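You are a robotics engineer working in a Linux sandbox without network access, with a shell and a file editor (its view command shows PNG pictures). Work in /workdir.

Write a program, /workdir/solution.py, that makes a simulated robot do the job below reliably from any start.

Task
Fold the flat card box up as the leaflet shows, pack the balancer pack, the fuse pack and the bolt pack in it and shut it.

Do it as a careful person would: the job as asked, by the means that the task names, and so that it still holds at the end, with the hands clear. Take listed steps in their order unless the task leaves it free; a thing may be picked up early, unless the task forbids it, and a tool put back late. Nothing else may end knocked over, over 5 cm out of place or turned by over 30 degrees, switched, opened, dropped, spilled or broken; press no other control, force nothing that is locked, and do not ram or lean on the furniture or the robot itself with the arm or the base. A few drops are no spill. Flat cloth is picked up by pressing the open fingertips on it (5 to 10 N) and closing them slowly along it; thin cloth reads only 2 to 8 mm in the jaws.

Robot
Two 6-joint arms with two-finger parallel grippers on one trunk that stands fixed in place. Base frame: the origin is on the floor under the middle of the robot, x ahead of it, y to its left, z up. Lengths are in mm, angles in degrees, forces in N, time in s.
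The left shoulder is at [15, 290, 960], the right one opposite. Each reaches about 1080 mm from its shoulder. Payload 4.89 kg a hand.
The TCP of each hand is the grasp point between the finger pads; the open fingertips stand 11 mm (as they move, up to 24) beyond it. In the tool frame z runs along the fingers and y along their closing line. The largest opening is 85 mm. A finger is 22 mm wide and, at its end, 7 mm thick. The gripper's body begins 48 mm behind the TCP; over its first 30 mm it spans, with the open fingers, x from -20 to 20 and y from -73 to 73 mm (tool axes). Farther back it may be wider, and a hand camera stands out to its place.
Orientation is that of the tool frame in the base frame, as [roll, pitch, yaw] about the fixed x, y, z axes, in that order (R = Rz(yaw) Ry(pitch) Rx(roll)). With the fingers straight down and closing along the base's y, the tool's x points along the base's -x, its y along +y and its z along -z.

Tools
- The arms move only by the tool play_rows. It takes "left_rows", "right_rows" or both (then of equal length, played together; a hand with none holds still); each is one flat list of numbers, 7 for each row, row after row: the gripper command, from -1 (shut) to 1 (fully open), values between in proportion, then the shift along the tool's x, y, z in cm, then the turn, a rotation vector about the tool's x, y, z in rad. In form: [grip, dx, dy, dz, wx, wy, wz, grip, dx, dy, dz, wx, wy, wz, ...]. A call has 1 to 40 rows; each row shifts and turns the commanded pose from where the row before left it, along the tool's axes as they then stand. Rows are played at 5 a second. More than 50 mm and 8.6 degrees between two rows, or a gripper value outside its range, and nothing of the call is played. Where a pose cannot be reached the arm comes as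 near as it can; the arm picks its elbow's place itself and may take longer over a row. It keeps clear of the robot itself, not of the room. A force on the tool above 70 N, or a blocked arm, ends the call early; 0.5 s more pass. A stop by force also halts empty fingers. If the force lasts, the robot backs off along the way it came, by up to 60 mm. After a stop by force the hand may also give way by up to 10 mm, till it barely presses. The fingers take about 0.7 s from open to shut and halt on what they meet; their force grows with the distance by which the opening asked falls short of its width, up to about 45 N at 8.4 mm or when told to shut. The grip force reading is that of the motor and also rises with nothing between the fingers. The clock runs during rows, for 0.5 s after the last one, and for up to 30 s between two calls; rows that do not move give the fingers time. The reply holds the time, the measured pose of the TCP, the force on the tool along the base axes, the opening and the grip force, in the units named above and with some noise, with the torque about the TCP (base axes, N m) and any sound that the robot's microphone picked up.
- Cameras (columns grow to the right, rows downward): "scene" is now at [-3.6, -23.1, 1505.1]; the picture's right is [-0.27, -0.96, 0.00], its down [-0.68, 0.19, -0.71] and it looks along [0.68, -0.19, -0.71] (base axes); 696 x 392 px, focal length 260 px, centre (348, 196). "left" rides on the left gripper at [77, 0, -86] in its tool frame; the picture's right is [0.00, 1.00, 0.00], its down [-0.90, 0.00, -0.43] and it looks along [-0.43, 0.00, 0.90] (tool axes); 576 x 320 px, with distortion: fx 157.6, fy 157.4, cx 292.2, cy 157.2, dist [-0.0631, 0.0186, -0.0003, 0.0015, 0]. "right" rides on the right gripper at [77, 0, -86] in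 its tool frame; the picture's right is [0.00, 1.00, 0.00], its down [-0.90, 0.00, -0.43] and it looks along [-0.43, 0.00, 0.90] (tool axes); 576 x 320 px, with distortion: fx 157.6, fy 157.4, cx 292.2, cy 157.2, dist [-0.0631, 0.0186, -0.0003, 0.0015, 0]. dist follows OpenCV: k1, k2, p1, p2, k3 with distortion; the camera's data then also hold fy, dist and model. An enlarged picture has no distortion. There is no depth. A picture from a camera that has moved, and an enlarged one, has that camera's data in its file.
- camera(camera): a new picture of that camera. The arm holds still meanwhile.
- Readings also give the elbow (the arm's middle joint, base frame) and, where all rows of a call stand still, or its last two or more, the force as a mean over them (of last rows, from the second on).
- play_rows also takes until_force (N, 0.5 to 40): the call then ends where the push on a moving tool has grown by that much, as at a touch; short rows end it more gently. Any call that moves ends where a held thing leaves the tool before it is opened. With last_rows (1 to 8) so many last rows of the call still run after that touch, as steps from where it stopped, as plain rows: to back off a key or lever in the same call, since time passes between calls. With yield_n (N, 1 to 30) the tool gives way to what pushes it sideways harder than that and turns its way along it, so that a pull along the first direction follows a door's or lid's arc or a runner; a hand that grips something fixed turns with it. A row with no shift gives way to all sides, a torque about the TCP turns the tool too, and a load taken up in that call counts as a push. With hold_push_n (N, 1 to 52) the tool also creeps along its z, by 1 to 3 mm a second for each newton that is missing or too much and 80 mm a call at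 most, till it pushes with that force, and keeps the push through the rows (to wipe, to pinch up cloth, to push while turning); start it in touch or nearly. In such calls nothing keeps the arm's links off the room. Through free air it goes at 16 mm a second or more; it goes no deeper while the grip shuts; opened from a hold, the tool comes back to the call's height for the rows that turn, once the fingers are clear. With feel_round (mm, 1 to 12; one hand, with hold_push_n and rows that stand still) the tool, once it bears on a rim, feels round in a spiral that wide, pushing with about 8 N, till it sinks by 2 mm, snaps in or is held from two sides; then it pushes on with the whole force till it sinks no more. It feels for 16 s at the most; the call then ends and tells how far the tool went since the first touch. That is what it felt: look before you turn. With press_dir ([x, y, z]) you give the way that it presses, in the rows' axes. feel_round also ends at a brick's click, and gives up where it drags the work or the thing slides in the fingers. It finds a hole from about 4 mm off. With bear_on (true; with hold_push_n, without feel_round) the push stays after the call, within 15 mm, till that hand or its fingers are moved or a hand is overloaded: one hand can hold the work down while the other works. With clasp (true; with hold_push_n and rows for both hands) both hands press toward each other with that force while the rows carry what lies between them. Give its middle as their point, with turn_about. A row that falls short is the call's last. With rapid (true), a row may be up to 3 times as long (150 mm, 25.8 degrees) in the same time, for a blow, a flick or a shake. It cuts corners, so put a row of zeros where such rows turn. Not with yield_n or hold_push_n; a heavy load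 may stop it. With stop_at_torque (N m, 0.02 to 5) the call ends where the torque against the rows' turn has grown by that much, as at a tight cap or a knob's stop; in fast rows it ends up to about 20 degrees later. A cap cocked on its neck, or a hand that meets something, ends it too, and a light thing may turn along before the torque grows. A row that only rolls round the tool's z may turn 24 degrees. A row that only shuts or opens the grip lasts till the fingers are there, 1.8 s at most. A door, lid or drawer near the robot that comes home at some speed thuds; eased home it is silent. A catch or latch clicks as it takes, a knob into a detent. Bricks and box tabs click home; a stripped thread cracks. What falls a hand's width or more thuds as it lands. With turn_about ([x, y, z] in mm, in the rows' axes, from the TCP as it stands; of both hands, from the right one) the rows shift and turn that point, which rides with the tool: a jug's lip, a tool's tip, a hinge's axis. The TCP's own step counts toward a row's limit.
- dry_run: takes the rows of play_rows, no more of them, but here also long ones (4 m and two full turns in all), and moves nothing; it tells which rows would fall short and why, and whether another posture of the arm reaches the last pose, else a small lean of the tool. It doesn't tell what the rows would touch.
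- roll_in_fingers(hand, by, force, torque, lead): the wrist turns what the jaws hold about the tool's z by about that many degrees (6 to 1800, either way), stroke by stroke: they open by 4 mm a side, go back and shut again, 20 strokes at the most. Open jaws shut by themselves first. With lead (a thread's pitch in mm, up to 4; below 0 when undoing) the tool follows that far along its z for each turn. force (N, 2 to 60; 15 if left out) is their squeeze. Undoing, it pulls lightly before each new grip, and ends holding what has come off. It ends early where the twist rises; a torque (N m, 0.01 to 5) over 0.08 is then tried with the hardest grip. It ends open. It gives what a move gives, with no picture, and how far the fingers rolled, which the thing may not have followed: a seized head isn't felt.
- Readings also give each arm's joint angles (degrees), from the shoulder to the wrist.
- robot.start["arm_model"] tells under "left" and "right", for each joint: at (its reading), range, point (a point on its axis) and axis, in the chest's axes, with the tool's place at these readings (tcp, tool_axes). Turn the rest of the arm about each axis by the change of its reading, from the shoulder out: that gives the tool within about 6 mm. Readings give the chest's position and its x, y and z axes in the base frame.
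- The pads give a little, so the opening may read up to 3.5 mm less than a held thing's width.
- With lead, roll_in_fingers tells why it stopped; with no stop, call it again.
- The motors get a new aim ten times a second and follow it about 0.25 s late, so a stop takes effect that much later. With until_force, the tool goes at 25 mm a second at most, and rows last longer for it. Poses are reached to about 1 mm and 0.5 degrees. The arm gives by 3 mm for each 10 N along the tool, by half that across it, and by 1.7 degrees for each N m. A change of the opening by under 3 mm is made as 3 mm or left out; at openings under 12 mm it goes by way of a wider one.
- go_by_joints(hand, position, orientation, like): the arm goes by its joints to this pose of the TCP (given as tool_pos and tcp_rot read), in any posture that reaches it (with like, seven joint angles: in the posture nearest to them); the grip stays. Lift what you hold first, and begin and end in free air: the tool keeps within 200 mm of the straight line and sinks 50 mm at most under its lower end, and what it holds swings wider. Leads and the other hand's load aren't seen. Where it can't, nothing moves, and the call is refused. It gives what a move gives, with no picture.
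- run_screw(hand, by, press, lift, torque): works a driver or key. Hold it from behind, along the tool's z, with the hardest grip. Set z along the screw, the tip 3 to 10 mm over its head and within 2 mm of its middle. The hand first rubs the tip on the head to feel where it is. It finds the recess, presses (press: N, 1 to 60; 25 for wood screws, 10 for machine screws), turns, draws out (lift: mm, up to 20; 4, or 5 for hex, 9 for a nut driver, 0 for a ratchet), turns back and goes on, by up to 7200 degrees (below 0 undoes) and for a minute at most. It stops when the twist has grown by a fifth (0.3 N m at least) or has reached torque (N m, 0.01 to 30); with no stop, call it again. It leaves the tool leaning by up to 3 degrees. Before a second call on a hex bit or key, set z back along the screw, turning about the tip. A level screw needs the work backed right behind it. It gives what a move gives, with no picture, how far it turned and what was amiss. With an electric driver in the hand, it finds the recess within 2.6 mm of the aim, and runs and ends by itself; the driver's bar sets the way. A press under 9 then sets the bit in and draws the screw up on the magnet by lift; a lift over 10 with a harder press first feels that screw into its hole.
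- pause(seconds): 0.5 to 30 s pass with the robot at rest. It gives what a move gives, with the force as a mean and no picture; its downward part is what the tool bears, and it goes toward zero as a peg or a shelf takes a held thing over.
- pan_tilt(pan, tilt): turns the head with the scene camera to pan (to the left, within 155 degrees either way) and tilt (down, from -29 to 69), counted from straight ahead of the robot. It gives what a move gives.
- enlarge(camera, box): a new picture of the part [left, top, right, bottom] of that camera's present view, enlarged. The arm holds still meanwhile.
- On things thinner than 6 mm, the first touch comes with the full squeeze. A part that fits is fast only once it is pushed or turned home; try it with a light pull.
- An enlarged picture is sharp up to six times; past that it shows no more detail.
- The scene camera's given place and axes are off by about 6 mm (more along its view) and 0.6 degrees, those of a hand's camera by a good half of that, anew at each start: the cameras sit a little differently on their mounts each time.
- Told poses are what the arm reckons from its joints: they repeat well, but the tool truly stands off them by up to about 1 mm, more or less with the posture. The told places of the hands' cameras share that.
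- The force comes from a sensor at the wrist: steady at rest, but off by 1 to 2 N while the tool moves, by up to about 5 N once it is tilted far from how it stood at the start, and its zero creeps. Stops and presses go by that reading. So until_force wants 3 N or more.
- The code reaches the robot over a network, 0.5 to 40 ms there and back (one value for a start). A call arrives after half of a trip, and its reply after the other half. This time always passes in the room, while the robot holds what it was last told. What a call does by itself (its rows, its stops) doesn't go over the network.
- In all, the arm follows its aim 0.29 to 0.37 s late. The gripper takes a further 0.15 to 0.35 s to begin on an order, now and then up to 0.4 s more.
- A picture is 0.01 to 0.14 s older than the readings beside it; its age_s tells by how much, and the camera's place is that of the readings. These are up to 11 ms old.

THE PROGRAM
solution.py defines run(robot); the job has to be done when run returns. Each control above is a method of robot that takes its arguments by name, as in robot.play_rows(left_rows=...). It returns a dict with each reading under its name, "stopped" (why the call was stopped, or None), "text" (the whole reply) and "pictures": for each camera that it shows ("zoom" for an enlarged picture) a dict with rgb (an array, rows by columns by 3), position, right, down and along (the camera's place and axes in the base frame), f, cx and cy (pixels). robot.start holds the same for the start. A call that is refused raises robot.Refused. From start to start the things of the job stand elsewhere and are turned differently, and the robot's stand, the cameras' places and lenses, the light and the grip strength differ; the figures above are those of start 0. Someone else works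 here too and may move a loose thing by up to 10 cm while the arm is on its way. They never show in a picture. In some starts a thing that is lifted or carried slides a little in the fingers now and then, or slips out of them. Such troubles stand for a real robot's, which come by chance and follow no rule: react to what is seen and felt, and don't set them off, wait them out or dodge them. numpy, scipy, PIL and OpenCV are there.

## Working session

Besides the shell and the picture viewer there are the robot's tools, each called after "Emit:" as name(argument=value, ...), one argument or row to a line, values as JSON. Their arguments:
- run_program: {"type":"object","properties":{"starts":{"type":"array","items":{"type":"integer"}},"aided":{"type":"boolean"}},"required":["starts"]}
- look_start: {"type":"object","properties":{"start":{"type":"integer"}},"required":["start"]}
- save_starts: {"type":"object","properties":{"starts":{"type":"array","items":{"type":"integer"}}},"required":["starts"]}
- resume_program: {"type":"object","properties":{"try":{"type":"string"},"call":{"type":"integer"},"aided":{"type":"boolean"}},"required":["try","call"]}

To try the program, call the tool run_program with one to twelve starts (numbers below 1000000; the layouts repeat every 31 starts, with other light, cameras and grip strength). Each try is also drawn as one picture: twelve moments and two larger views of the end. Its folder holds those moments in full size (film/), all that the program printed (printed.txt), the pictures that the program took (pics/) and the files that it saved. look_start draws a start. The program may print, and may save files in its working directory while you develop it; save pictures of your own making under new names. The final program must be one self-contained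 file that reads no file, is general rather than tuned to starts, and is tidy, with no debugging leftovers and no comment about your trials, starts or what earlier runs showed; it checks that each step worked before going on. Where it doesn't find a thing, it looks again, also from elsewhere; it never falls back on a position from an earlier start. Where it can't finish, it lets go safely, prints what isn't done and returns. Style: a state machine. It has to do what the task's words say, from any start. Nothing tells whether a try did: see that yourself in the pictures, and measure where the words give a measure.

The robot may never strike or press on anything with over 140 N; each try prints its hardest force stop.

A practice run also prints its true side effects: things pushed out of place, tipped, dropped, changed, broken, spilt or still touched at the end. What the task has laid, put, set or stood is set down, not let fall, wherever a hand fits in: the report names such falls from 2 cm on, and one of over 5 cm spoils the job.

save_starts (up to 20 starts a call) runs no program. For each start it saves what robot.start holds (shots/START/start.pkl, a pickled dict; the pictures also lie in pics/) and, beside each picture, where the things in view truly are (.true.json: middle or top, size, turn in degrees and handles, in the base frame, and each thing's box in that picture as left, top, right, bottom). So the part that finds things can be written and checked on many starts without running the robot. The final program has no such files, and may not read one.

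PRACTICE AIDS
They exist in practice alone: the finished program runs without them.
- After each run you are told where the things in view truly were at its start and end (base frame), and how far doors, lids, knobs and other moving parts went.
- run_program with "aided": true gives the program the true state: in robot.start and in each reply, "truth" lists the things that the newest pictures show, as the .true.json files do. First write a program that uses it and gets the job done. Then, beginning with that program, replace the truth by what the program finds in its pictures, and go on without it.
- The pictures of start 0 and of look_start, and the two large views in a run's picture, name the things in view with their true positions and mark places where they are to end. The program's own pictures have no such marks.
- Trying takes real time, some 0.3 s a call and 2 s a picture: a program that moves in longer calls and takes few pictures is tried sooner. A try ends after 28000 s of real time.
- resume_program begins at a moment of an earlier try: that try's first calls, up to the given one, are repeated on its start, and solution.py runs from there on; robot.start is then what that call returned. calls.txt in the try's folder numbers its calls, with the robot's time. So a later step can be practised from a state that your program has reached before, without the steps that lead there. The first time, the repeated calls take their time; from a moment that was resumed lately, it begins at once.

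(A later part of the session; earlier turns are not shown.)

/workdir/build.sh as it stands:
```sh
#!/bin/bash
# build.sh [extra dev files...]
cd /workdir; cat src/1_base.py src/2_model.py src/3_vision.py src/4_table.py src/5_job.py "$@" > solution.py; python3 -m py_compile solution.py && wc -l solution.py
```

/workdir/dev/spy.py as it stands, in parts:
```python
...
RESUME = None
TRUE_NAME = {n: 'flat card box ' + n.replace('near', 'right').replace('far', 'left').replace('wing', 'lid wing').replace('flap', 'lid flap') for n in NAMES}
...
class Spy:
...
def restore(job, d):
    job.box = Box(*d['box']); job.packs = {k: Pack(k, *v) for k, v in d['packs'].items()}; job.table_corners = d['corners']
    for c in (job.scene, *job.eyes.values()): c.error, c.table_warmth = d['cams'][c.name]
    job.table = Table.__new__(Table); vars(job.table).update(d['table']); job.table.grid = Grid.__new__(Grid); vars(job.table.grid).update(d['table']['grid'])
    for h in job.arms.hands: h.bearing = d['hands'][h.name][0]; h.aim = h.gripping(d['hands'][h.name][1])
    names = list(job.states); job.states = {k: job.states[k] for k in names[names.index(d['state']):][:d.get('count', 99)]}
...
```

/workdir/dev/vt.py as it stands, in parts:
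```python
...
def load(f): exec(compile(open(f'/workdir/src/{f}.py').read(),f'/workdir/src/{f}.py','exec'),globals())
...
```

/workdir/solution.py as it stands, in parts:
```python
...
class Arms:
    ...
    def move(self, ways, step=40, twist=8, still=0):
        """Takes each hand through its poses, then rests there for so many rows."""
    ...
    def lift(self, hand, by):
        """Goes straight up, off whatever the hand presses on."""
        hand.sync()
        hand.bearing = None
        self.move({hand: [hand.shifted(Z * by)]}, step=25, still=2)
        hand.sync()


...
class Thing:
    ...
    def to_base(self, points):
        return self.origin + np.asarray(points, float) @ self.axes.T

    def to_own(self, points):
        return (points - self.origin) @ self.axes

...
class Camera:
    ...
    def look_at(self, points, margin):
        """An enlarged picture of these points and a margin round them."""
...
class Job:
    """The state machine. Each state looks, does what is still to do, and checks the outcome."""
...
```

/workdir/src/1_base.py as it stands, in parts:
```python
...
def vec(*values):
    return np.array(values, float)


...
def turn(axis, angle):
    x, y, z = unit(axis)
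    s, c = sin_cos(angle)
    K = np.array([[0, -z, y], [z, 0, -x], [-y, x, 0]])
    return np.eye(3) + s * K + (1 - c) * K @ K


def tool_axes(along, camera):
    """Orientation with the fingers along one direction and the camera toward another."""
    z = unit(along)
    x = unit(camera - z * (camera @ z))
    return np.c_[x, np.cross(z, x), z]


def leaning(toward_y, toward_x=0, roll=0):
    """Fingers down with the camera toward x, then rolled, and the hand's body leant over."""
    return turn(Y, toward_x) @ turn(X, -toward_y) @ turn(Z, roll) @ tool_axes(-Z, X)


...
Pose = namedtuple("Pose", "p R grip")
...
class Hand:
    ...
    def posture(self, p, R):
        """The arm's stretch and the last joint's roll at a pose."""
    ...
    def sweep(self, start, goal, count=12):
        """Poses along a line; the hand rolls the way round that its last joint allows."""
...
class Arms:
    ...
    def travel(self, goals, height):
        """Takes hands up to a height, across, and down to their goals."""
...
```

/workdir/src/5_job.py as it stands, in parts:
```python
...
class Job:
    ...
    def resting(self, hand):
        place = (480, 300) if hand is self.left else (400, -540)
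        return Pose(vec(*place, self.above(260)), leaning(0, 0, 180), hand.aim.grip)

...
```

```bash
cd /workdir && grep -A16 '^def ear' dev/lib1.py; grep -A4 '^def frame' dev/lib*.py; cat dev/e16.py | head -24; grep -h '^in\|raise' runs/031*/printed.txt | head -3 | cut -c1-250
```

```text
def ear(b,B,h,sx,sy,R,a1=142,r=42,z=16):
    H=A(91.4*sx,70.7*sy,z); pts=np.array([[x,y,zz] for x,y,zz in ((11,6.5,24),(7,12.5,17)) for x in (x,-x) for y in (y,-y)])-A(0,0,24)
    Q,l=reach(h,B.p(H+A(50*sx,r*sy,70)),B.R@R); R=B.R.T@Q; print('lean',l)
    pts=pts@R.T
    def at(a,dz=0,gap=0):
        s,c=sc(a); e=A(-sx*s,sy*c,0); n=A(sx*c,sy*s,0)
        p=H+e*r+n*(1.5+gap-(pts@n).min())+Z*dz
        return (B.p(p-R[:,2]*24),B.R@R,0)
    b.move(**{h:[at(0,70,38),at(0,0,38)]})
    b.move(**{h:[at(a) for a in np.linspace(0,a1,20)]},step=9,still=2,say='ear')
    zs(b,B.p(H),140); b.angles()
    b.r.pause(seconds=4)
    b.move(**{h:[at(a) for a in np.linspace(a1,65,8)]+[at(65,70)]})
def ik(h,p,R):
    m=1 if h=='left' else -1
    W=p-242*R[:,2]-A(60,420*m,960)
    az=np.arctan2(W[1],W[0])+m*np.arcsin(134/np.hypot(W[0],W[1]))
dev/lib0.py:def frame(z,x):
dev/lib0.py-    z=unit(z); x=np.asarray(x,float); x=unit(x-z*(x@z)); return np.c_[x,np.cross(z,x),z]
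dev/lib0.py:def framey(z,y):
dev/lib0.py-    z=unit(z); y=np.asarray(y,float); y=unit(y-z*(y@z)); return np.c_[np.cross(y,z),y,z]
dev/lib0.py-def rz(a): return Rot.from_euler('z',a,degrees=True).as_matrix()
dev/lib0.py-def rot(ax,a): return Rot.from_rotvec(unit(ax)*np.radians(a)).as_matrix()
dev/lib0.py-class Bot:
def run(robot):
    b=Bot(robot); b.T['flat card box']={'centre':(697,-200,741)}
    release(b,'left',70); B=truebox(b)
    bear(b,B,'left',(0,10),lean(-30,0,90),0,30)
    R=frame([-.78,-.35,-.5],[1,0,0])
    def lid(a,l,r,x=76,gap=0): return touch(B,'lid',dict(back=a,lid=l),r,x,R,gap)
    p=lid(0,0,70,gap=6)[0]
    b.move(right=[(p+B.d(35,30,110),B.R@R,0),(p+B.d(30,0,0),None),(p,None)],step=20,still=1,say='in')
    b.move(right=[lid(a,min(a/3,8),70) for a in np.linspace(0,91,20)],step=20,still=20,say='raise')
    b.move(right=[lid(a,0,70) for a in np.linspace(90,40,8)]+[(B.p(120,260,120),None)],step=20)
    release(b,'left',90); B=truebox(b)
    def look():
        zs(b,B.p(0,20,70),150); print('    a,l,f,w,w,e,e',[b.T[k]['now'] for k in ('back wall','lid','lid flap','right lid wing','left lid wing','right back ear','left back ear') if k in b.T],b.T['flat card box']['centre'],b.T['flat card box']['tilt'])
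    R=B.R@lean(-50); o=R@low(R)
    b.move(left=[(B.p(0,-71,100)-o,R,0),(B.p(0,-71,66)-o,R),(B.p(0,-71,58)-o,R)],step=25)
    b.move(left=[(None,None)]*3,hold_push_n=35,bear_on=True,press_dir=[float(v) for v in R.T@A(0,0,-1)],say='bear'); b.sync('left')
    def top(a,l,ln,g,gap=0,r=82): return touch(B,'lid',dict(back=a,lid=l),r,0,lean(ln),gap,g,1)
    def ln(l): return np.degrees(np.arccos((2.5+82*sc(l)[0])/85))
    b.move(right=[top(45,0,72,0,25),top(45,0,72,0)],step=25)
    b.move(right=[top(a,(a-45)/5,72-(a-45)/4,0) for a in np.linspace(45,89,10)],step=20,say='up'); look()
    b.move(right=[top(89,l,np.interp(l,[9,60],[61,ln(60)]),np.interp(l,[9,35],[0,85])) for l in np.linspace(9,60,14)],step=20,still=2,say='over'); look()
    b.sync('left'); p=b.cmd['left'][0]
    b.move(left=[(p+A(0,0,22),None),(p+A(0,0,22)+B.d(0,-70,10),None)],right=[(None,None)],step=15,still=2); b.sync('left'); look()
in right t 351.1 p [ 571.3 -315.5  720.6] err [ 0.3 -0.8  0.1] F [-1.  -0.1 -0.2] w 0.0
raise right t 359.8 p [ 572.  -189.5  879.6] err [-0.2  0.4 -0.1] F [-0.1 -1.6  0.3] w 0.0
```

```bash
cd /workdir && cat > res.py <<'EOF'
# res.py RUN CALL [count] [extra.py]: builds solution.py that resumes RUN's job at the state that began at CALL (or the last one before it)
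import sys,glob,pickle,base64,zlib,subprocess
d=sorted(glob.glob(f'/workdir/runs/{sys.argv[1]}*'))[-1]; call=int(sys.argv[2])
D=pickle.load(open(d+'/data.pkl','rb')); st=dict([x for x in D if x['kind']=='state' and x['call']<=call][-1])
if st['call']!=call:
    st['box']=([st['box']]+[x['after'] for x in D if x['kind']=='look' and st['call']<x['call']<=call])[-1]; st['call']=call
if len(sys.argv)>3: st['count']=int(sys.argv[3])
open('/tmp/resume.py','w').write('import zlib,base64\nRESUME=pickle.loads(zlib.decompress(base64.b64decode(%r)))\n'%base64.b64encode(zlib.compress(pickle.dumps(st))).decode())
subprocess.run(['/workdir/build.sh','dev/spy.py','/tmp/resume.py',*sys.argv[4:]]); print(d,st['state'],call)
EOF
cat > dev/x1.py <<'EOF'
def run(robot):
    S=Spy(robot); job=Job(S); restore(job,RESUME); A=job.arms; h=job.right; B=job.box
    def snap(tag=''):
        job.scene.look_at(B.to_base([(60,60,40)]),70); print(tag,[S.T[TRUE_NAME[n]]['now'] for n in ('near side','near back ear') if TRUE_NAME[n] in S.T],h.force,B.to_own(h.p))
    snap(); p0=B.to_own(h.p)
    for x,y in ((55,45),(49,60),(48,75),(50,88),(54,100)):
        A.move({h:[h.aim._replace(p=B.to_base((x,y,p0[2])))]},still=1); snap()
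    A.lift(h,70); snap()
EOF
python3 res.py 039 72 1 dev/x1.py
```

```text
1660 solution.py
/workdir/runs/039_start9 fold the back ears in 72
```

Emit:
resume_program(
  try="039_start9",
  call=72,
  aided=true,
)

```text
start 9: the program ran to its end; ended at 181 s after 16 calls; force stops 0; side effects: spares box is still touched; picture: runs/040_start9/film.png
truly, at the start (base frame, mm): flat card box middle [741.0, -273.0, 741.0], turned -177.0 degrees; balancer pack middle [1004.0, 16.0, 749.0], turned 147.0 degrees; flat card box inside top [741.0, -275.0, 743.0], turned -177.0 degrees; fuse pack middle [975.0, -87.0, 748.0], turned -7.0 degrees; bolt pack middle [786.0, 66.0, 748.0], turned -43.0 degrees; flat card box right lid wing middle [646.0, -481.0, 741.0], turned to 0.0 degrees (shut 90.0, open 0.0); flat card box right back ear middle [628.0, -380.0, 741.0], turned to 0.0 degrees (shut 90.0, open 0.0); flat card box lid middle [753.0, -471.0, 741.0], turned to -0.0 degrees (shut 90.0, open 0.0); flat card box back wall middle [747.0, -375.0, 741.0], turned to -0.0 degrees (shut 90.0, open 0.0); flat card box lid flap middle [759.0, -563.0, 741.0], turned to 0.0 degrees (shut 90.0, open 0.0); flat card box right side middle [622.0, -280.0, 741.0], turned to -0.0 degrees (shut 90.0, open 0.0); flat card box left lid wing middle [861.0, -468.0, 741.0], turned to 0.0 degrees (shut 90.0, open 0.0); flat card box left back ear middle [866.0, -366.0, 741.0], turned to 0.0 degrees (shut 90.0, open 0.0); flat card box left side middle [860.0, -266.0, 741.0], turned to -0.0 degrees (shut 90.0, open 0.0); flat card box right front ear middle [616.0, -181.0, 741.0], turned to -0.0 degrees (shut 90.0, open 0.0); flat card box front wall middle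 [735.0, -172.0, 741.0], turned to -0.0 degrees (shut 90.0, open 0.0)
truly, at the end (base frame, mm): flat card box middle [690.0, -274.0, 741.0], turned -180.0 degrees; balancer pack middle [1004.0, 16.0, 749.0], turned 147.0 degrees; flat card box inside top [690.0, -276.0, 743.0], turned -180.0 degrees; bolt pack middle [786.0, 66.0, 748.0], turned -43.0 degrees; flat card box front wall middle [690.0, -172.0, 742.0], turned to 0.6 degrees (shut 90.0, open 0.0); flat card box right back ear middle [621.0, -345.0, 775.0], turned to 90.2 degrees (shut 90.0, open 0.0); flat card box wall top middle [690.0, -141.0, 742.0], turned to 0.1 degrees (shut 90.0, open 0.0); flat card box right side middle [592.0, -274.0, 768.0], turned to 76.8 degrees (shut 90.0, open 0.0); flat card box left side middle [788.0, -274.0, 769.0], turned to 77.9 degrees (shut 90.0, open 0.0); flat card box right front ear middle [590.0, -174.0, 768.0], turned to -4.6 degrees (shut 90.0, open 0.0); flat card box left front ear middle [791.0, -174.0, 768.0], turned to -7.6 degrees (shut 90.0, open 0.0); flat card box inner wall middle [690.0, -111.0, 742.0], turned to -0.0 degrees (shut 90.0, open 0.0); flat card box back wall middle [690.0, -376.0, 741.0], turned to 0.0 degrees (shut 90.0, open 0.0); flat card box left back ear middle [759.0, -343.0, 775.0], turned to 93.4 degrees (shut 90.0, open 0.0); flat card box lid middle [690.0, -472.0, 741.0], turned to -0.0 degrees (shut 90.0, open 0.0); flat card box right lid wing middle [582.0, -476.0, 742.0], turned to 0.1 degrees (shut 90.0, open 0.0)
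truly, parts that move: flat card box right lid wing turns from 90 (shut) to 0 (open) degrees: 0 at the start, 0 to 0.1 on the way, 0.1 at the end; flat card box right back ear turns from 90 (shut) to 0 (open) degrees: 0 at the start, -16.8 to 156.8 on the way, 90.2 at the end; flat card box lid turns from 90 (shut) to 0 (open) degrees: -0 at the start, -0 to -0 on the way, -0 at the end; flat card box back wall turns from 90 (shut) to 0 (open) degrees: -0 at the start, -0 to -0 on the way, 0 at the end; flat card box lid flap turns from 90 (shut) to 0 (open) degrees: 0 at the start, 0 to 0 on the way, 0 at the end; flat card box right side turns from 90 (shut) to 0 (open) degrees: -0 at the start, -0 to 142.3 on the way, 76.8 at the end; flat card box left lid wing turns from 90 (shut) to 0 (open) degrees: 0 at the start, 0 to 0 on the way, 0 at the end; flat card box left back ear turns from 90 (shut) to 0 (open) degrees: 0 at the start, -20.8 to 159.4 on the way, 93.4 at the end
 [76.6, 156.8] [ 0.7 -0.8 -0.1] [65.3 35.3 40.6]
 [76.6, 139.5] [-0.2 -0.2  0.1] [55.5 44.5 40.4]
 [76.6, 120.7] [0.5 0.1 1.1] [49.2 59.7 40.4]
 [76.8, 108.3] [0.  0.4 0.7] [48.  74.8 40.1]
 [76.8, 96.4] [0.  0.2 0.3] [50.4 87.7 40.9]
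 [76.8, 90.2] [-0.3  0.  -0.2] [54.4 99.4 40.6]
 [76.8, 90.2] [ 0.2  0.1 -0.5] [ 54.3  99.2 110.3]
```

```bash
cd /workdir && cat > dev/x2.py <<'EOF'
def run(robot):
    job=Job(robot); A=job.arms; f=open('log.txt','w')
    A.travel({h:job.resting(h) for h in A.hands},1000)
    print({k:[(j['range']) for j in (v['joints'] if 'joints' in v else [])] for k,v in robot.start['arm_model'].items() if k=='left'},file=f)
    B=turn(Z,180)
    for h,y,dirs in ((job.right,-370,((-.78,-.35,-.5),(-.6,-.55,-.55),(-.55,-.3,-.78),(-.7,-.65,-.3))),(job.left,-110,((-.78,.35,-.5),(-.6,.55,-.55),(-.85,0,-.5)))):
        for x in (560,510):
            for d in dirs:
                for cam in (1,-1):
                    g=Pose(vec(x,y,722),B@tool_axes(d,X*cam),0); top=g._replace(p=g.p+Z*130)
                    rows=[]; a=h.aim
                    for p in [*h.sweep(a,top,14),g]:
                        rows+=[-1,*(a.R.T@(p.p-a.p)/10),*Rotation.from_matrix(a.R.T@p.R).as_rotvec()]; a=p
                    r=robot.dry_run(**{h.name+'_rows':[float(v) for v in rows]})
                    print(h.name,x,d,cam,np.round(h.posture(g.p,g.R)),r['text'].replace('\n',' ')[:230],file=f)
EOF
./build.sh dev/x2.py
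```

```text
1574 solution.py
```

Emit:
run_program(
  starts=[9],
  aided=true,
)

```text
start 9: the program ran to its end; ended at 4 s after 29 calls; force stops 0; side effects: none; picture: runs/041_start9/film.png
truly, at the start (base frame, mm): flat card box middle [741.0, -273.0, 741.0], turned -177.0 degrees; balancer pack middle [1004.0, 16.0, 749.0], turned 147.0 degrees; flat card box inside top [741.0, -275.0, 743.0], turned -177.0 degrees; fuse pack middle [975.0, -87.0, 748.0], turned -7.0 degrees; bolt pack middle [786.0, 66.0, 748.0], turned -43.0 degrees; flat card box right lid wing middle [646.0, -481.0, 741.0], turned to 0.0 degrees (shut 90.0, open 0.0); flat card box right back ear middle [628.0, -380.0, 741.0], turned to 0.0 degrees (shut 90.0, open 0.0); flat card box lid middle [753.0, -471.0, 741.0], turned to -0.0 degrees (shut 90.0, open 0.0); flat card box back wall middle [747.0, -375.0, 741.0], turned to -0.0 degrees (shut 90.0, open 0.0); flat card box lid flap middle [759.0, -563.0, 741.0], turned to 0.0 degrees (shut 90.0, open 0.0); flat card box right side middle [622.0, -280.0, 741.0], turned to -0.0 degrees (shut 90.0, open 0.0); flat card box left lid wing middle [861.0, -468.0, 741.0], turned to 0.0 degrees (shut 90.0, open 0.0); flat card box left back ear middle [866.0, -366.0, 741.0], turned to 0.0 degrees (shut 90.0, open 0.0); flat card box left side middle [860.0, -266.0, 741.0], turned to -0.0 degrees (shut 90.0, open 0.0); flat card box right front ear middle [616.0, -181.0, 741.0], turned to -0.0 degrees (shut 90.0, open 0.0); flat card box front wall middle [735.0, -172.0, 741.0], turned to -0.0 degrees (shut 90.0, open 0.0)
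truly, at the end (base frame, mm): flat card box middle [741.0, -273.0, 741.0], turned -177.0 degrees; balancer pack middle [1004.0, 16.0, 749.0], turned 147.0 degrees; flat card box inside top [741.0, -275.0, 743.0], turned -177.0 degrees; fuse pack middle [975.0, -87.0, 748.0], turned -7.0 degrees; bolt pack middle [786.0, 66.0, 748.0], turned -43.0 degrees; flat card box right lid wing middle [646.0, -481.0, 741.0], turned to 0.0 degrees (shut 90.0, open 0.0); flat card box right back ear middle [628.0, -380.0, 741.0], turned to 0.0 degrees (shut 90.0, open 0.0); folded red t-shirt middle [840.0, 253.0, 771.0], turned -89.0 degrees; flat card box right side middle [622.0, -280.0, 741.0], turned to -0.0 degrees (shut 90.0, open 0.0); folded red t-shirt middle [844.0, 246.0, 750.0], turned -91.0 degrees; flat card box lid flap middle [759.0, -563.0, 741.0], turned to 0.0 degrees (shut 90.0, open 0.0); flat card box lid middle [753.0, -471.0, 741.0], turned to -0.0 degrees (shut 90.0, open 0.0)
truly, parts that move: flat card box right lid wing turns from 90 (shut) to 0 (open) degrees: 0 at the start, 0 to 0 on the way, 0 at the end; flat card box right back ear turns from 90 (shut) to 0 (open) degrees: 0 at the start, 0 to 0 on the way, 0 at the end; flat card box lid turns from 90 (shut) to 0 (open) degrees: -0 at the start, -0 to -0 on the way, -0 at the end; flat card box back wall turns from 90 (shut) to 0 (open) degrees: -0 at the start, -0 to -0 on the way, -0 at the end; flat card box lid flap turns from 90 (shut) to 0 (open) degrees: 0 at the start, 0 to 0 on the way, 0 at the end; flat card box right side turns from 90 (shut) to 0 (open) degrees: -0 at the start, -0 to -0 on the way, -0 at the end; flat card box left lid wing turns from 90 (shut) to 0 (open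) degrees: 0 at the start, 0 to 0 on the way, 0 at the end; flat card box left back ear turns from 90 (shut) to 0 (open) degrees: 0 at the start, 0 to 0 on the way, 0 at the end
```

```bash
cd /workdir && cut -c1-210 runs/041*/log.txt
```

```text
{'left': []}
right 560 (-0.78, -0.35, -0.5) 1 [279.   5.] every row is in reach
right 560 (-0.78, -0.35, -0.5) -1 [ 279. -175.] every row is in reach
right 560 (-0.6, -0.55, -0.55) 1 [275. -10.] every row is in reach
right 560 (-0.6, -0.55, -0.55) -1 [275. 170.] every row is in reach
right 560 (-0.55, -0.3, -0.78) 1 [269. -12.] every row is in reach
right 560 (-0.55, -0.3, -0.78) -1 [269. 168.] every row is in reach
right 560 (-0.7, -0.65, -0.3) 1 [302.   3.] every row is in reach
right 560 (-0.7, -0.65, -0.3) -1 [ 302. -177.] every row is in reach
right 510 (-0.78, -0.35, -0.5) 1 [230.  -3.] right hand would fall short: row 12, 13, 14, 15 (row 12: the arm would meet the robot's body; short by 8.0 mm and 2.0 degrees; no clear posture reaches the last pose
right 510 (-0.78, -0.35, -0.5) -1 [230. 177.] right hand would fall short: row 15 (row 15: the arm would meet the robot's body; short by 119.0 mm and 0.0 degrees; another posture of the arm reaches the last pos
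right 510 (-0.6, -0.55, -0.55) 1 [220. -20.] right hand would fall short: row 15 (row 15: the arm would meet the robot's body; short by 12.0 mm and 0.0 degrees; no clear posture reaches the last pose from here;
right 510 (-0.6, -0.55, -0.55) -1 [220. 160.] right hand would fall short: row 15 (row 15: the arm would meet the robot's body; short by 12.0 mm and 0.0 degrees; no clear posture reaches the last pose from here
right 510 (-0.55, -0.3, -0.78) 1 [215. -16.] every row is in reach
right 510 (-0.55, -0.3, -0.78) -1 [215. 164.] every row is in reach
right 510 (-0.7, -0.65, -0.3) 1 [236. -19.] right hand would fall short: row 15 (row 15: the arm would meet the robot's body; short by 70.0 mm and 0.0 degrees; no clear posture reaches the last pose from here; 
right 510 (-0.7, -0.65, -0.3) -1 [236. 161.] right hand would fall short: row 15 (row 15: the arm would meet the robot's body; short by 70.0 mm and 0.0 degrees; no clear posture reaches the last pose from here;
left 560 (-0.78, 0.35, -0.5) 1 [514. -50.] every row is in reach
left 560 (-0.78, 0.35, -0.5) -1 [514. 130.] every row is in reach
left 560 (-0.6, 0.55, -0.55) 1 [491. -54.] every row is in reach
left 560 (-0.6, 0.55, -0.55) -1 [491. 126.] every row is in reach
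left 560 (-0.85, 0, -0.5) 1 [557. -30.] every row is in reach
left 560 (-0.85, 0, -0.5) -1 [557. 150.] every row is in reach
left 510 (-0.78, 0.35, -0.5) 1 [487. -52.] every row is in reach
left 510 (-0.78, 0.35, -0.5) -1 [487. 128.] every row is in reach
left 510 (-0.6, 0.55, -0.55) 1 [461. -55.] every row is in reach
left 510 (-0.6, 0.55, -0.55) -1 [461. 125.] every row is in reach
left 510 (-0.85, 0, -0.5) 1 [532. -33.] every row is in reach
left 510 (-0.85, 0, -0.5) -1 [532. 147.] every row is in reach
```

```bash
cd /workdir && cat > dev/x2.py <<'EOF'
def run(robot):
    job=Job(robot); A=job.arms; f=open('log.txt','w')
    A.travel({h:job.resting(h) for h in A.hands},1000)
    B=turn(Z,180); h=job.right
    def ok(g):
        top=g._replace(p=g.p+Z*130); rows=[]; a=h.aim
        for p in [*h.sweep(a,top,10),g]:
            rows+=[-1,*(a.R.T@(p.p-a.p)/10),*Rotation.from_matrix(a.R.T@p.R).as_rotvec()]; a=p
        return 'every row' in robot.dry_run(right_rows=[float(v) for v in rows])['text']
    for y in (-360,-430):
      for ly in (0,20,35):
        out=[]
        for lx in (0,20,30,40,50):
            lo,hi=320,640
            for _ in range(5):
                m=(lo+hi)/2
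                if ok(Pose(vec(m,y,722),B@leaning(ly,lx),0)): hi=m
                else: lo=m
            out.append(f'{lx}: {hi:.0f} ({h.posture(vec(hi,y,722),B@leaning(ly,lx))[0]:.0f})')
        print(y,ly,*out,file=f)
EOF
./build.sh dev/x2.py
```

```text
1579 solution.py
```

Emit:
run_program(
  starts=[9],
  aided=true,
)

```text
start 9: the program ran to its end; ended at 8 s after 151 calls; force stops 0; side effects: none; picture: runs/042_start9/film.png
truly, at the start (base frame, mm): flat card box middle [741.0, -273.0, 741.0], turned -177.0 degrees; balancer pack middle [1004.0, 16.0, 749.0], turned 147.0 degrees; flat card box inside top [741.0, -275.0, 743.0], turned -177.0 degrees; fuse pack middle [975.0, -87.0, 748.0], turned -7.0 degrees; bolt pack middle [786.0, 66.0, 748.0], turned -43.0 degrees; flat card box right lid wing middle [646.0, -481.0, 741.0], turned to 0.0 degrees (shut 90.0, open 0.0); flat card box right back ear middle [628.0, -380.0, 741.0], turned to 0.0 degrees (shut 90.0, open 0.0); flat card box lid middle [753.0, -471.0, 741.0], turned to -0.0 degrees (shut 90.0, open 0.0); flat card box back wall middle [747.0, -375.0, 741.0], turned to -0.0 degrees (shut 90.0, open 0.0); flat card box lid flap middle [759.0, -563.0, 741.0], turned to 0.0 degrees (shut 90.0, open 0.0); flat card box right side middle [622.0, -280.0, 741.0], turned to -0.0 degrees (shut 90.0, open 0.0); flat card box left lid wing middle [861.0, -468.0, 741.0], turned to 0.0 degrees (shut 90.0, open 0.0); flat card box left back ear middle [866.0, -366.0, 741.0], turned to 0.0 degrees (shut 90.0, open 0.0); flat card box left side middle [860.0, -266.0, 741.0], turned to -0.0 degrees (shut 90.0, open 0.0); flat card box right front ear middle [616.0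, -181.0, 741.0], turned to -0.0 degrees (shut 90.0, open 0.0); flat card box front wall middle [735.0, -172.0, 741.0], turned to -0.0 degrees (shut 90.0, open 0.0)
truly, at the end (base frame, mm): flat card box middle [741.0, -273.0, 741.0], turned -177.0 degrees; balancer pack middle [1004.0, 16.0, 749.0], turned 147.0 degrees; flat card box inside top [741.0, -275.0, 743.0], turned -177.0 degrees; fuse pack middle [975.0, -87.0, 748.0], turned -7.0 degrees; bolt pack middle [786.0, 66.0, 748.0], turned -43.0 degrees; flat card box right lid wing middle [646.0, -481.0, 741.0], turned to 0.0 degrees (shut 90.0, open 0.0); flat card box right back ear middle [628.0, -380.0, 741.0], turned to 0.0 degrees (shut 90.0, open 0.0); folded red t-shirt middle [840.0, 253.0, 771.0], turned -89.0 degrees; flat card box right side middle [622.0, -280.0, 741.0], turned to -0.0 degrees (shut 90.0, open 0.0); folded red t-shirt middle [844.0, 246.0, 750.0], turned -91.0 degrees; flat card box lid flap middle [759.0, -563.0, 741.0], turned to 0.0 degrees (shut 90.0, open 0.0); flat card box lid middle [753.0, -471.0, 741.0], turned to -0.0 degrees (shut 90.0, open 0.0)
truly, parts that move: flat card box right lid wing turns from 90 (shut) to 0 (open) degrees: 0 at the start, 0 to 0 on the way, 0 at the end; flat card box right back ear turns from 90 (shut) to 0 (open) degrees: 0 at the start, 0 to 0 on the way, 0 at the end; flat card box lid turns from 90 (shut) to 0 (open) degrees: -0 at the start, -0 to -0 on the way, -0 at the end; flat card box back wall turns from 90 (shut) to 0 (open) degrees: -0 at the start, -0 to -0 on the way, -0 at the end; flat card box lid flap turns from 90 (shut) to 0 (open) degrees: 0 at the start, 0 to 0 on the way, 0 at the end; flat card box right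 side turns from 90 (shut) to 0 (open) degrees: -0 at the start, -0 to -0 on the way, -0 at the end; flat card box left lid wing turns from 90 (shut) to 0 (open) degrees: 0 at the start, 0 to 0 on the way, 0 at the end; flat card box left back ear turns from 90 (shut) to 0 (open) degrees: 0 at the start, 0 to 0 on the way, 0 at the end
```

```bash
cd /workdir && cut -c1-210 runs/042*/log.txt
```

```text
-360 0 0: 340 (153) 20: 420 (162) 30: 460 (182) 40: 490 (205) 50: 520 (240)
-360 20 0: 340 (149) 20: 430 (165) 30: 460 (171) 40: 500 (202) 50: 540 (248)
-360 35 0: 330 (158) 20: 400 (155) 30: 430 (158) 40: 470 (182) 50: 530 (244)
-430 0 0: 350 (157) 20: 430 (164) 30: 460 (172) 40: 500 (203) 50: 540 (248)
-430 20 0: 330 (156) 20: 410 (156) 30: 450 (167) 40: 480 (181) 50: 550 (254)
-430 35 0: 330 (191) 20: 360 (151) 30: 400 (159) 40: 420 (156) 50: 460 (180)
```

```bash
cd /workdir && cat dev/e11.py | tail -16 | cut -c1-220; for r in 022 023; do grep -v STOP runs/$r*/printed.txt | sed -E 's/ t [0-9.]+ p \[[^]]*\] err \[[^]]*\]//' | tr '\n' ' ' | sed 's/  */ /g' | cut -c1-1900; echo; done
```

```text
        R=B.R@lean(-l); s,c=sc(l)
        return (B.p(0,y-g/2*c,z-g/2*s)-R[:,2]*tipz(g),R,g)
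    def outer(y,z,l,g):
        s,c=sc(l); return inner(y+g*c,z+g*s,l,g)
    def arc(a,l,r=77):
        s,c=sc(a); return inner(-74.1-r*c,1.5+r*s,l)
    b.move(left=[inner(-200,40,50),inner(-190,14,50),arc(10,50,88)],step=10,still=1,say='under')
    b.move(left=[arc(a,np.interp(a,[40,110],[50,25]),np.interp(a,[10,35],[88,77])) for a in np.linspace(10,110,20)],step=10,still=1,say='raise'); look()
    y,z=-74.1+77*sc(20)[0],1.5+77*sc(20)[1]
    b.move(left=[inner(y+g/8,z,20,g) for g in np.linspace(0,46,8)],still=2,say='open'); look()
    b.move(left=[inner(-35,66,20,46),inner(-33,55,20,46)],step=4,still=2,say='down0'); look()
    b.move(left=[inner(-32,36,15,46)],step=4,still=2,say='down'); look()
    b.move(left=[outer(-76,20,0,46)],step=4,turn=3,still=2,say='down2'); look()
    for g0,g1 in ((46,28),(28,16),(16,16),(16,10)):
        b.move(left=[outer(-76,np.interp(g,[16,46],[12,20]),0,g) for g in np.linspace(g0,g1,4)],still=3,say='close'); look(); print(b.last['left_gripper_force'])
    b.move(left=[outer(-77,12,0,g) for g in np.linspace(14,30,4)],still=4,say='open'); look()
 fw=90 iw=120 lbe=84 ls=88 rbe=79 rfe=90 rs=88 wt=57 [698.0, -218.0, 741.0] 180.0 0 over right F [ 2.3 -2.8 -0.9] w 0.0 fw=90 iw=120 lbe=84 ls=88 rbe=79 rfe=90 rs=88 wt=58 [698.0, -218.0, 742.0] 180.0 0 TXT ['stopped in row 6 (left hand): the held thing left the tool; the commanded pose is now the measured one'] press right F [ 1.3 -1. 1.4] w 0.0 fw=90 iw=118 lbe=84 ls=88 rbe=79 rfe=90 rs=88 wt=60 [698.0, -218.0, 741.0] 180.0 0 press right F [-2.8 -0.7 20.1] w 0.0 fw=90 iw=109 lbe=84 ls=88 rbe=79 rfe=90 rs=88 wt=69 [698.0, -218.0, 741.0] 180.0 0 press right F [-6.1 -1.3 35.5] w 0.0 fw=90 iw=109 lbe=84 ls=88 rbe=79 rfe=90 rs=88 wt=70 [698.0, -218.0, 741.0] 180.0 0 press right F [-6. -1. 35.4] w 0.0 fw=90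 iw=109 lbe=84 ls=88 rbe=79 rfe=90 rs=88 wt=70 [698.0, -218.0, 741.0] 180.0 0 press right F [-10.5 -0.4 51.2] w 0.0 fw=90 iw=108 lbe=84 ls=88 rbe=79 rfe=90 rs=88 wt=70 [698.0, -218.0, 741.0] 180.0 0 press right F [-10.4 -0.3 50.7] w 0.0 fw=90 iw=108 lbe=84 ls=88 rbe=79 rfe=90 rs=88 wt=70 [698.0, -218.0, 741.0] 180.0 0 press right F [-8. -0.2 52.6] w 10.5 fw=90 iw=108 lbe=84 ls=88 rbe=79 rfe=90 rs=88 wt=70 [698.0, -218.0, 741.0] 180.0 0 over right F [ 1.8 -1.8 -0.7] w 0.0 fw=90 iw=110 lbe=84 ls=88 rbe=79 rfe=90 rs=88 wt=68 [698.0, -218.0, 742.0] 179.0 0 open left F [-0.3 -1. 1.2] w 30.3 fw=88 iw=100 lbe=84 ls=88 rbe=79 rfe=90 rs=88 wt=55 [698.0, -209.0, 742.0] 180.0 0 

 fw=90 iw=120 lbe=84 ls=88 rbe=79 rfe=90 rs=88 wt=57 [698.0, -218.0, 741.0] 180.0 0 over right F [ 1.9 -2.8 -0.6] w 0.0 [90.4, 57.5, 119.8, 87.8] 10.8 3.1 [-0.6 -0.3 2.7] press right F [ 0.5 -1.6 7.8] w 0.0 [90.4, 58.6, 119.1, 87.9] 10.5 1.6 [ 0.9 -0.1 2.6] TXT ['stopped in row 4 (left hand): the held thing left the tool; the commanded pose is now the measured one'] press right F [ 0.5 -1.2 3.5] w 0.0 [90.0, 74.6, 104.5, 88.6] 10.5 1.6 [ 0.3 -0.2 0. ] TXT ['heard: click, click', 'heard: click, click'] press right F [-7.9 -2.6 26.3] w 0.0 [90.0, 82.0, 97.8, 88.9] 9.6 0.7 [ 0.5 0.5 -0.6] [89.9, 83.6, 96.8, 88.9] 9.6 4.8 [-0.9 1. 1.1] [89.9, 83.8, 96.6, 88.9] 9.3 13.0 [-1.5 0.2 1.6] [89.9, 84.2, 96.3, 89.0] 9.3 22.9 [ 3. -0.6 1.3] press right F [-6.2 -1.6 33. ] w 0.0 [89.9, 85.2, 95.3, 89.0] 9.3 22.5 [ 3.6 -1.1 0.6] press right F [-10.2 -1.3 48.4] w 0.0 [90.0, 86.7, 93.8, 89.1] 9.3 23.0 [ 4.5 -2.3 0.3] over right F [ 1.9 -1.8 -0.9] w 0.0 [89.7, 87.0, 93.6, 89.1] 9.3 22.6 [-0.9 0.1 1.8] open left F [ 0. -0.4 0.2] w 30.3 [89.5, 85.6, 93.7, 89.1] 30.3 0.0 [ 0. -0.4 0.2] 
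```

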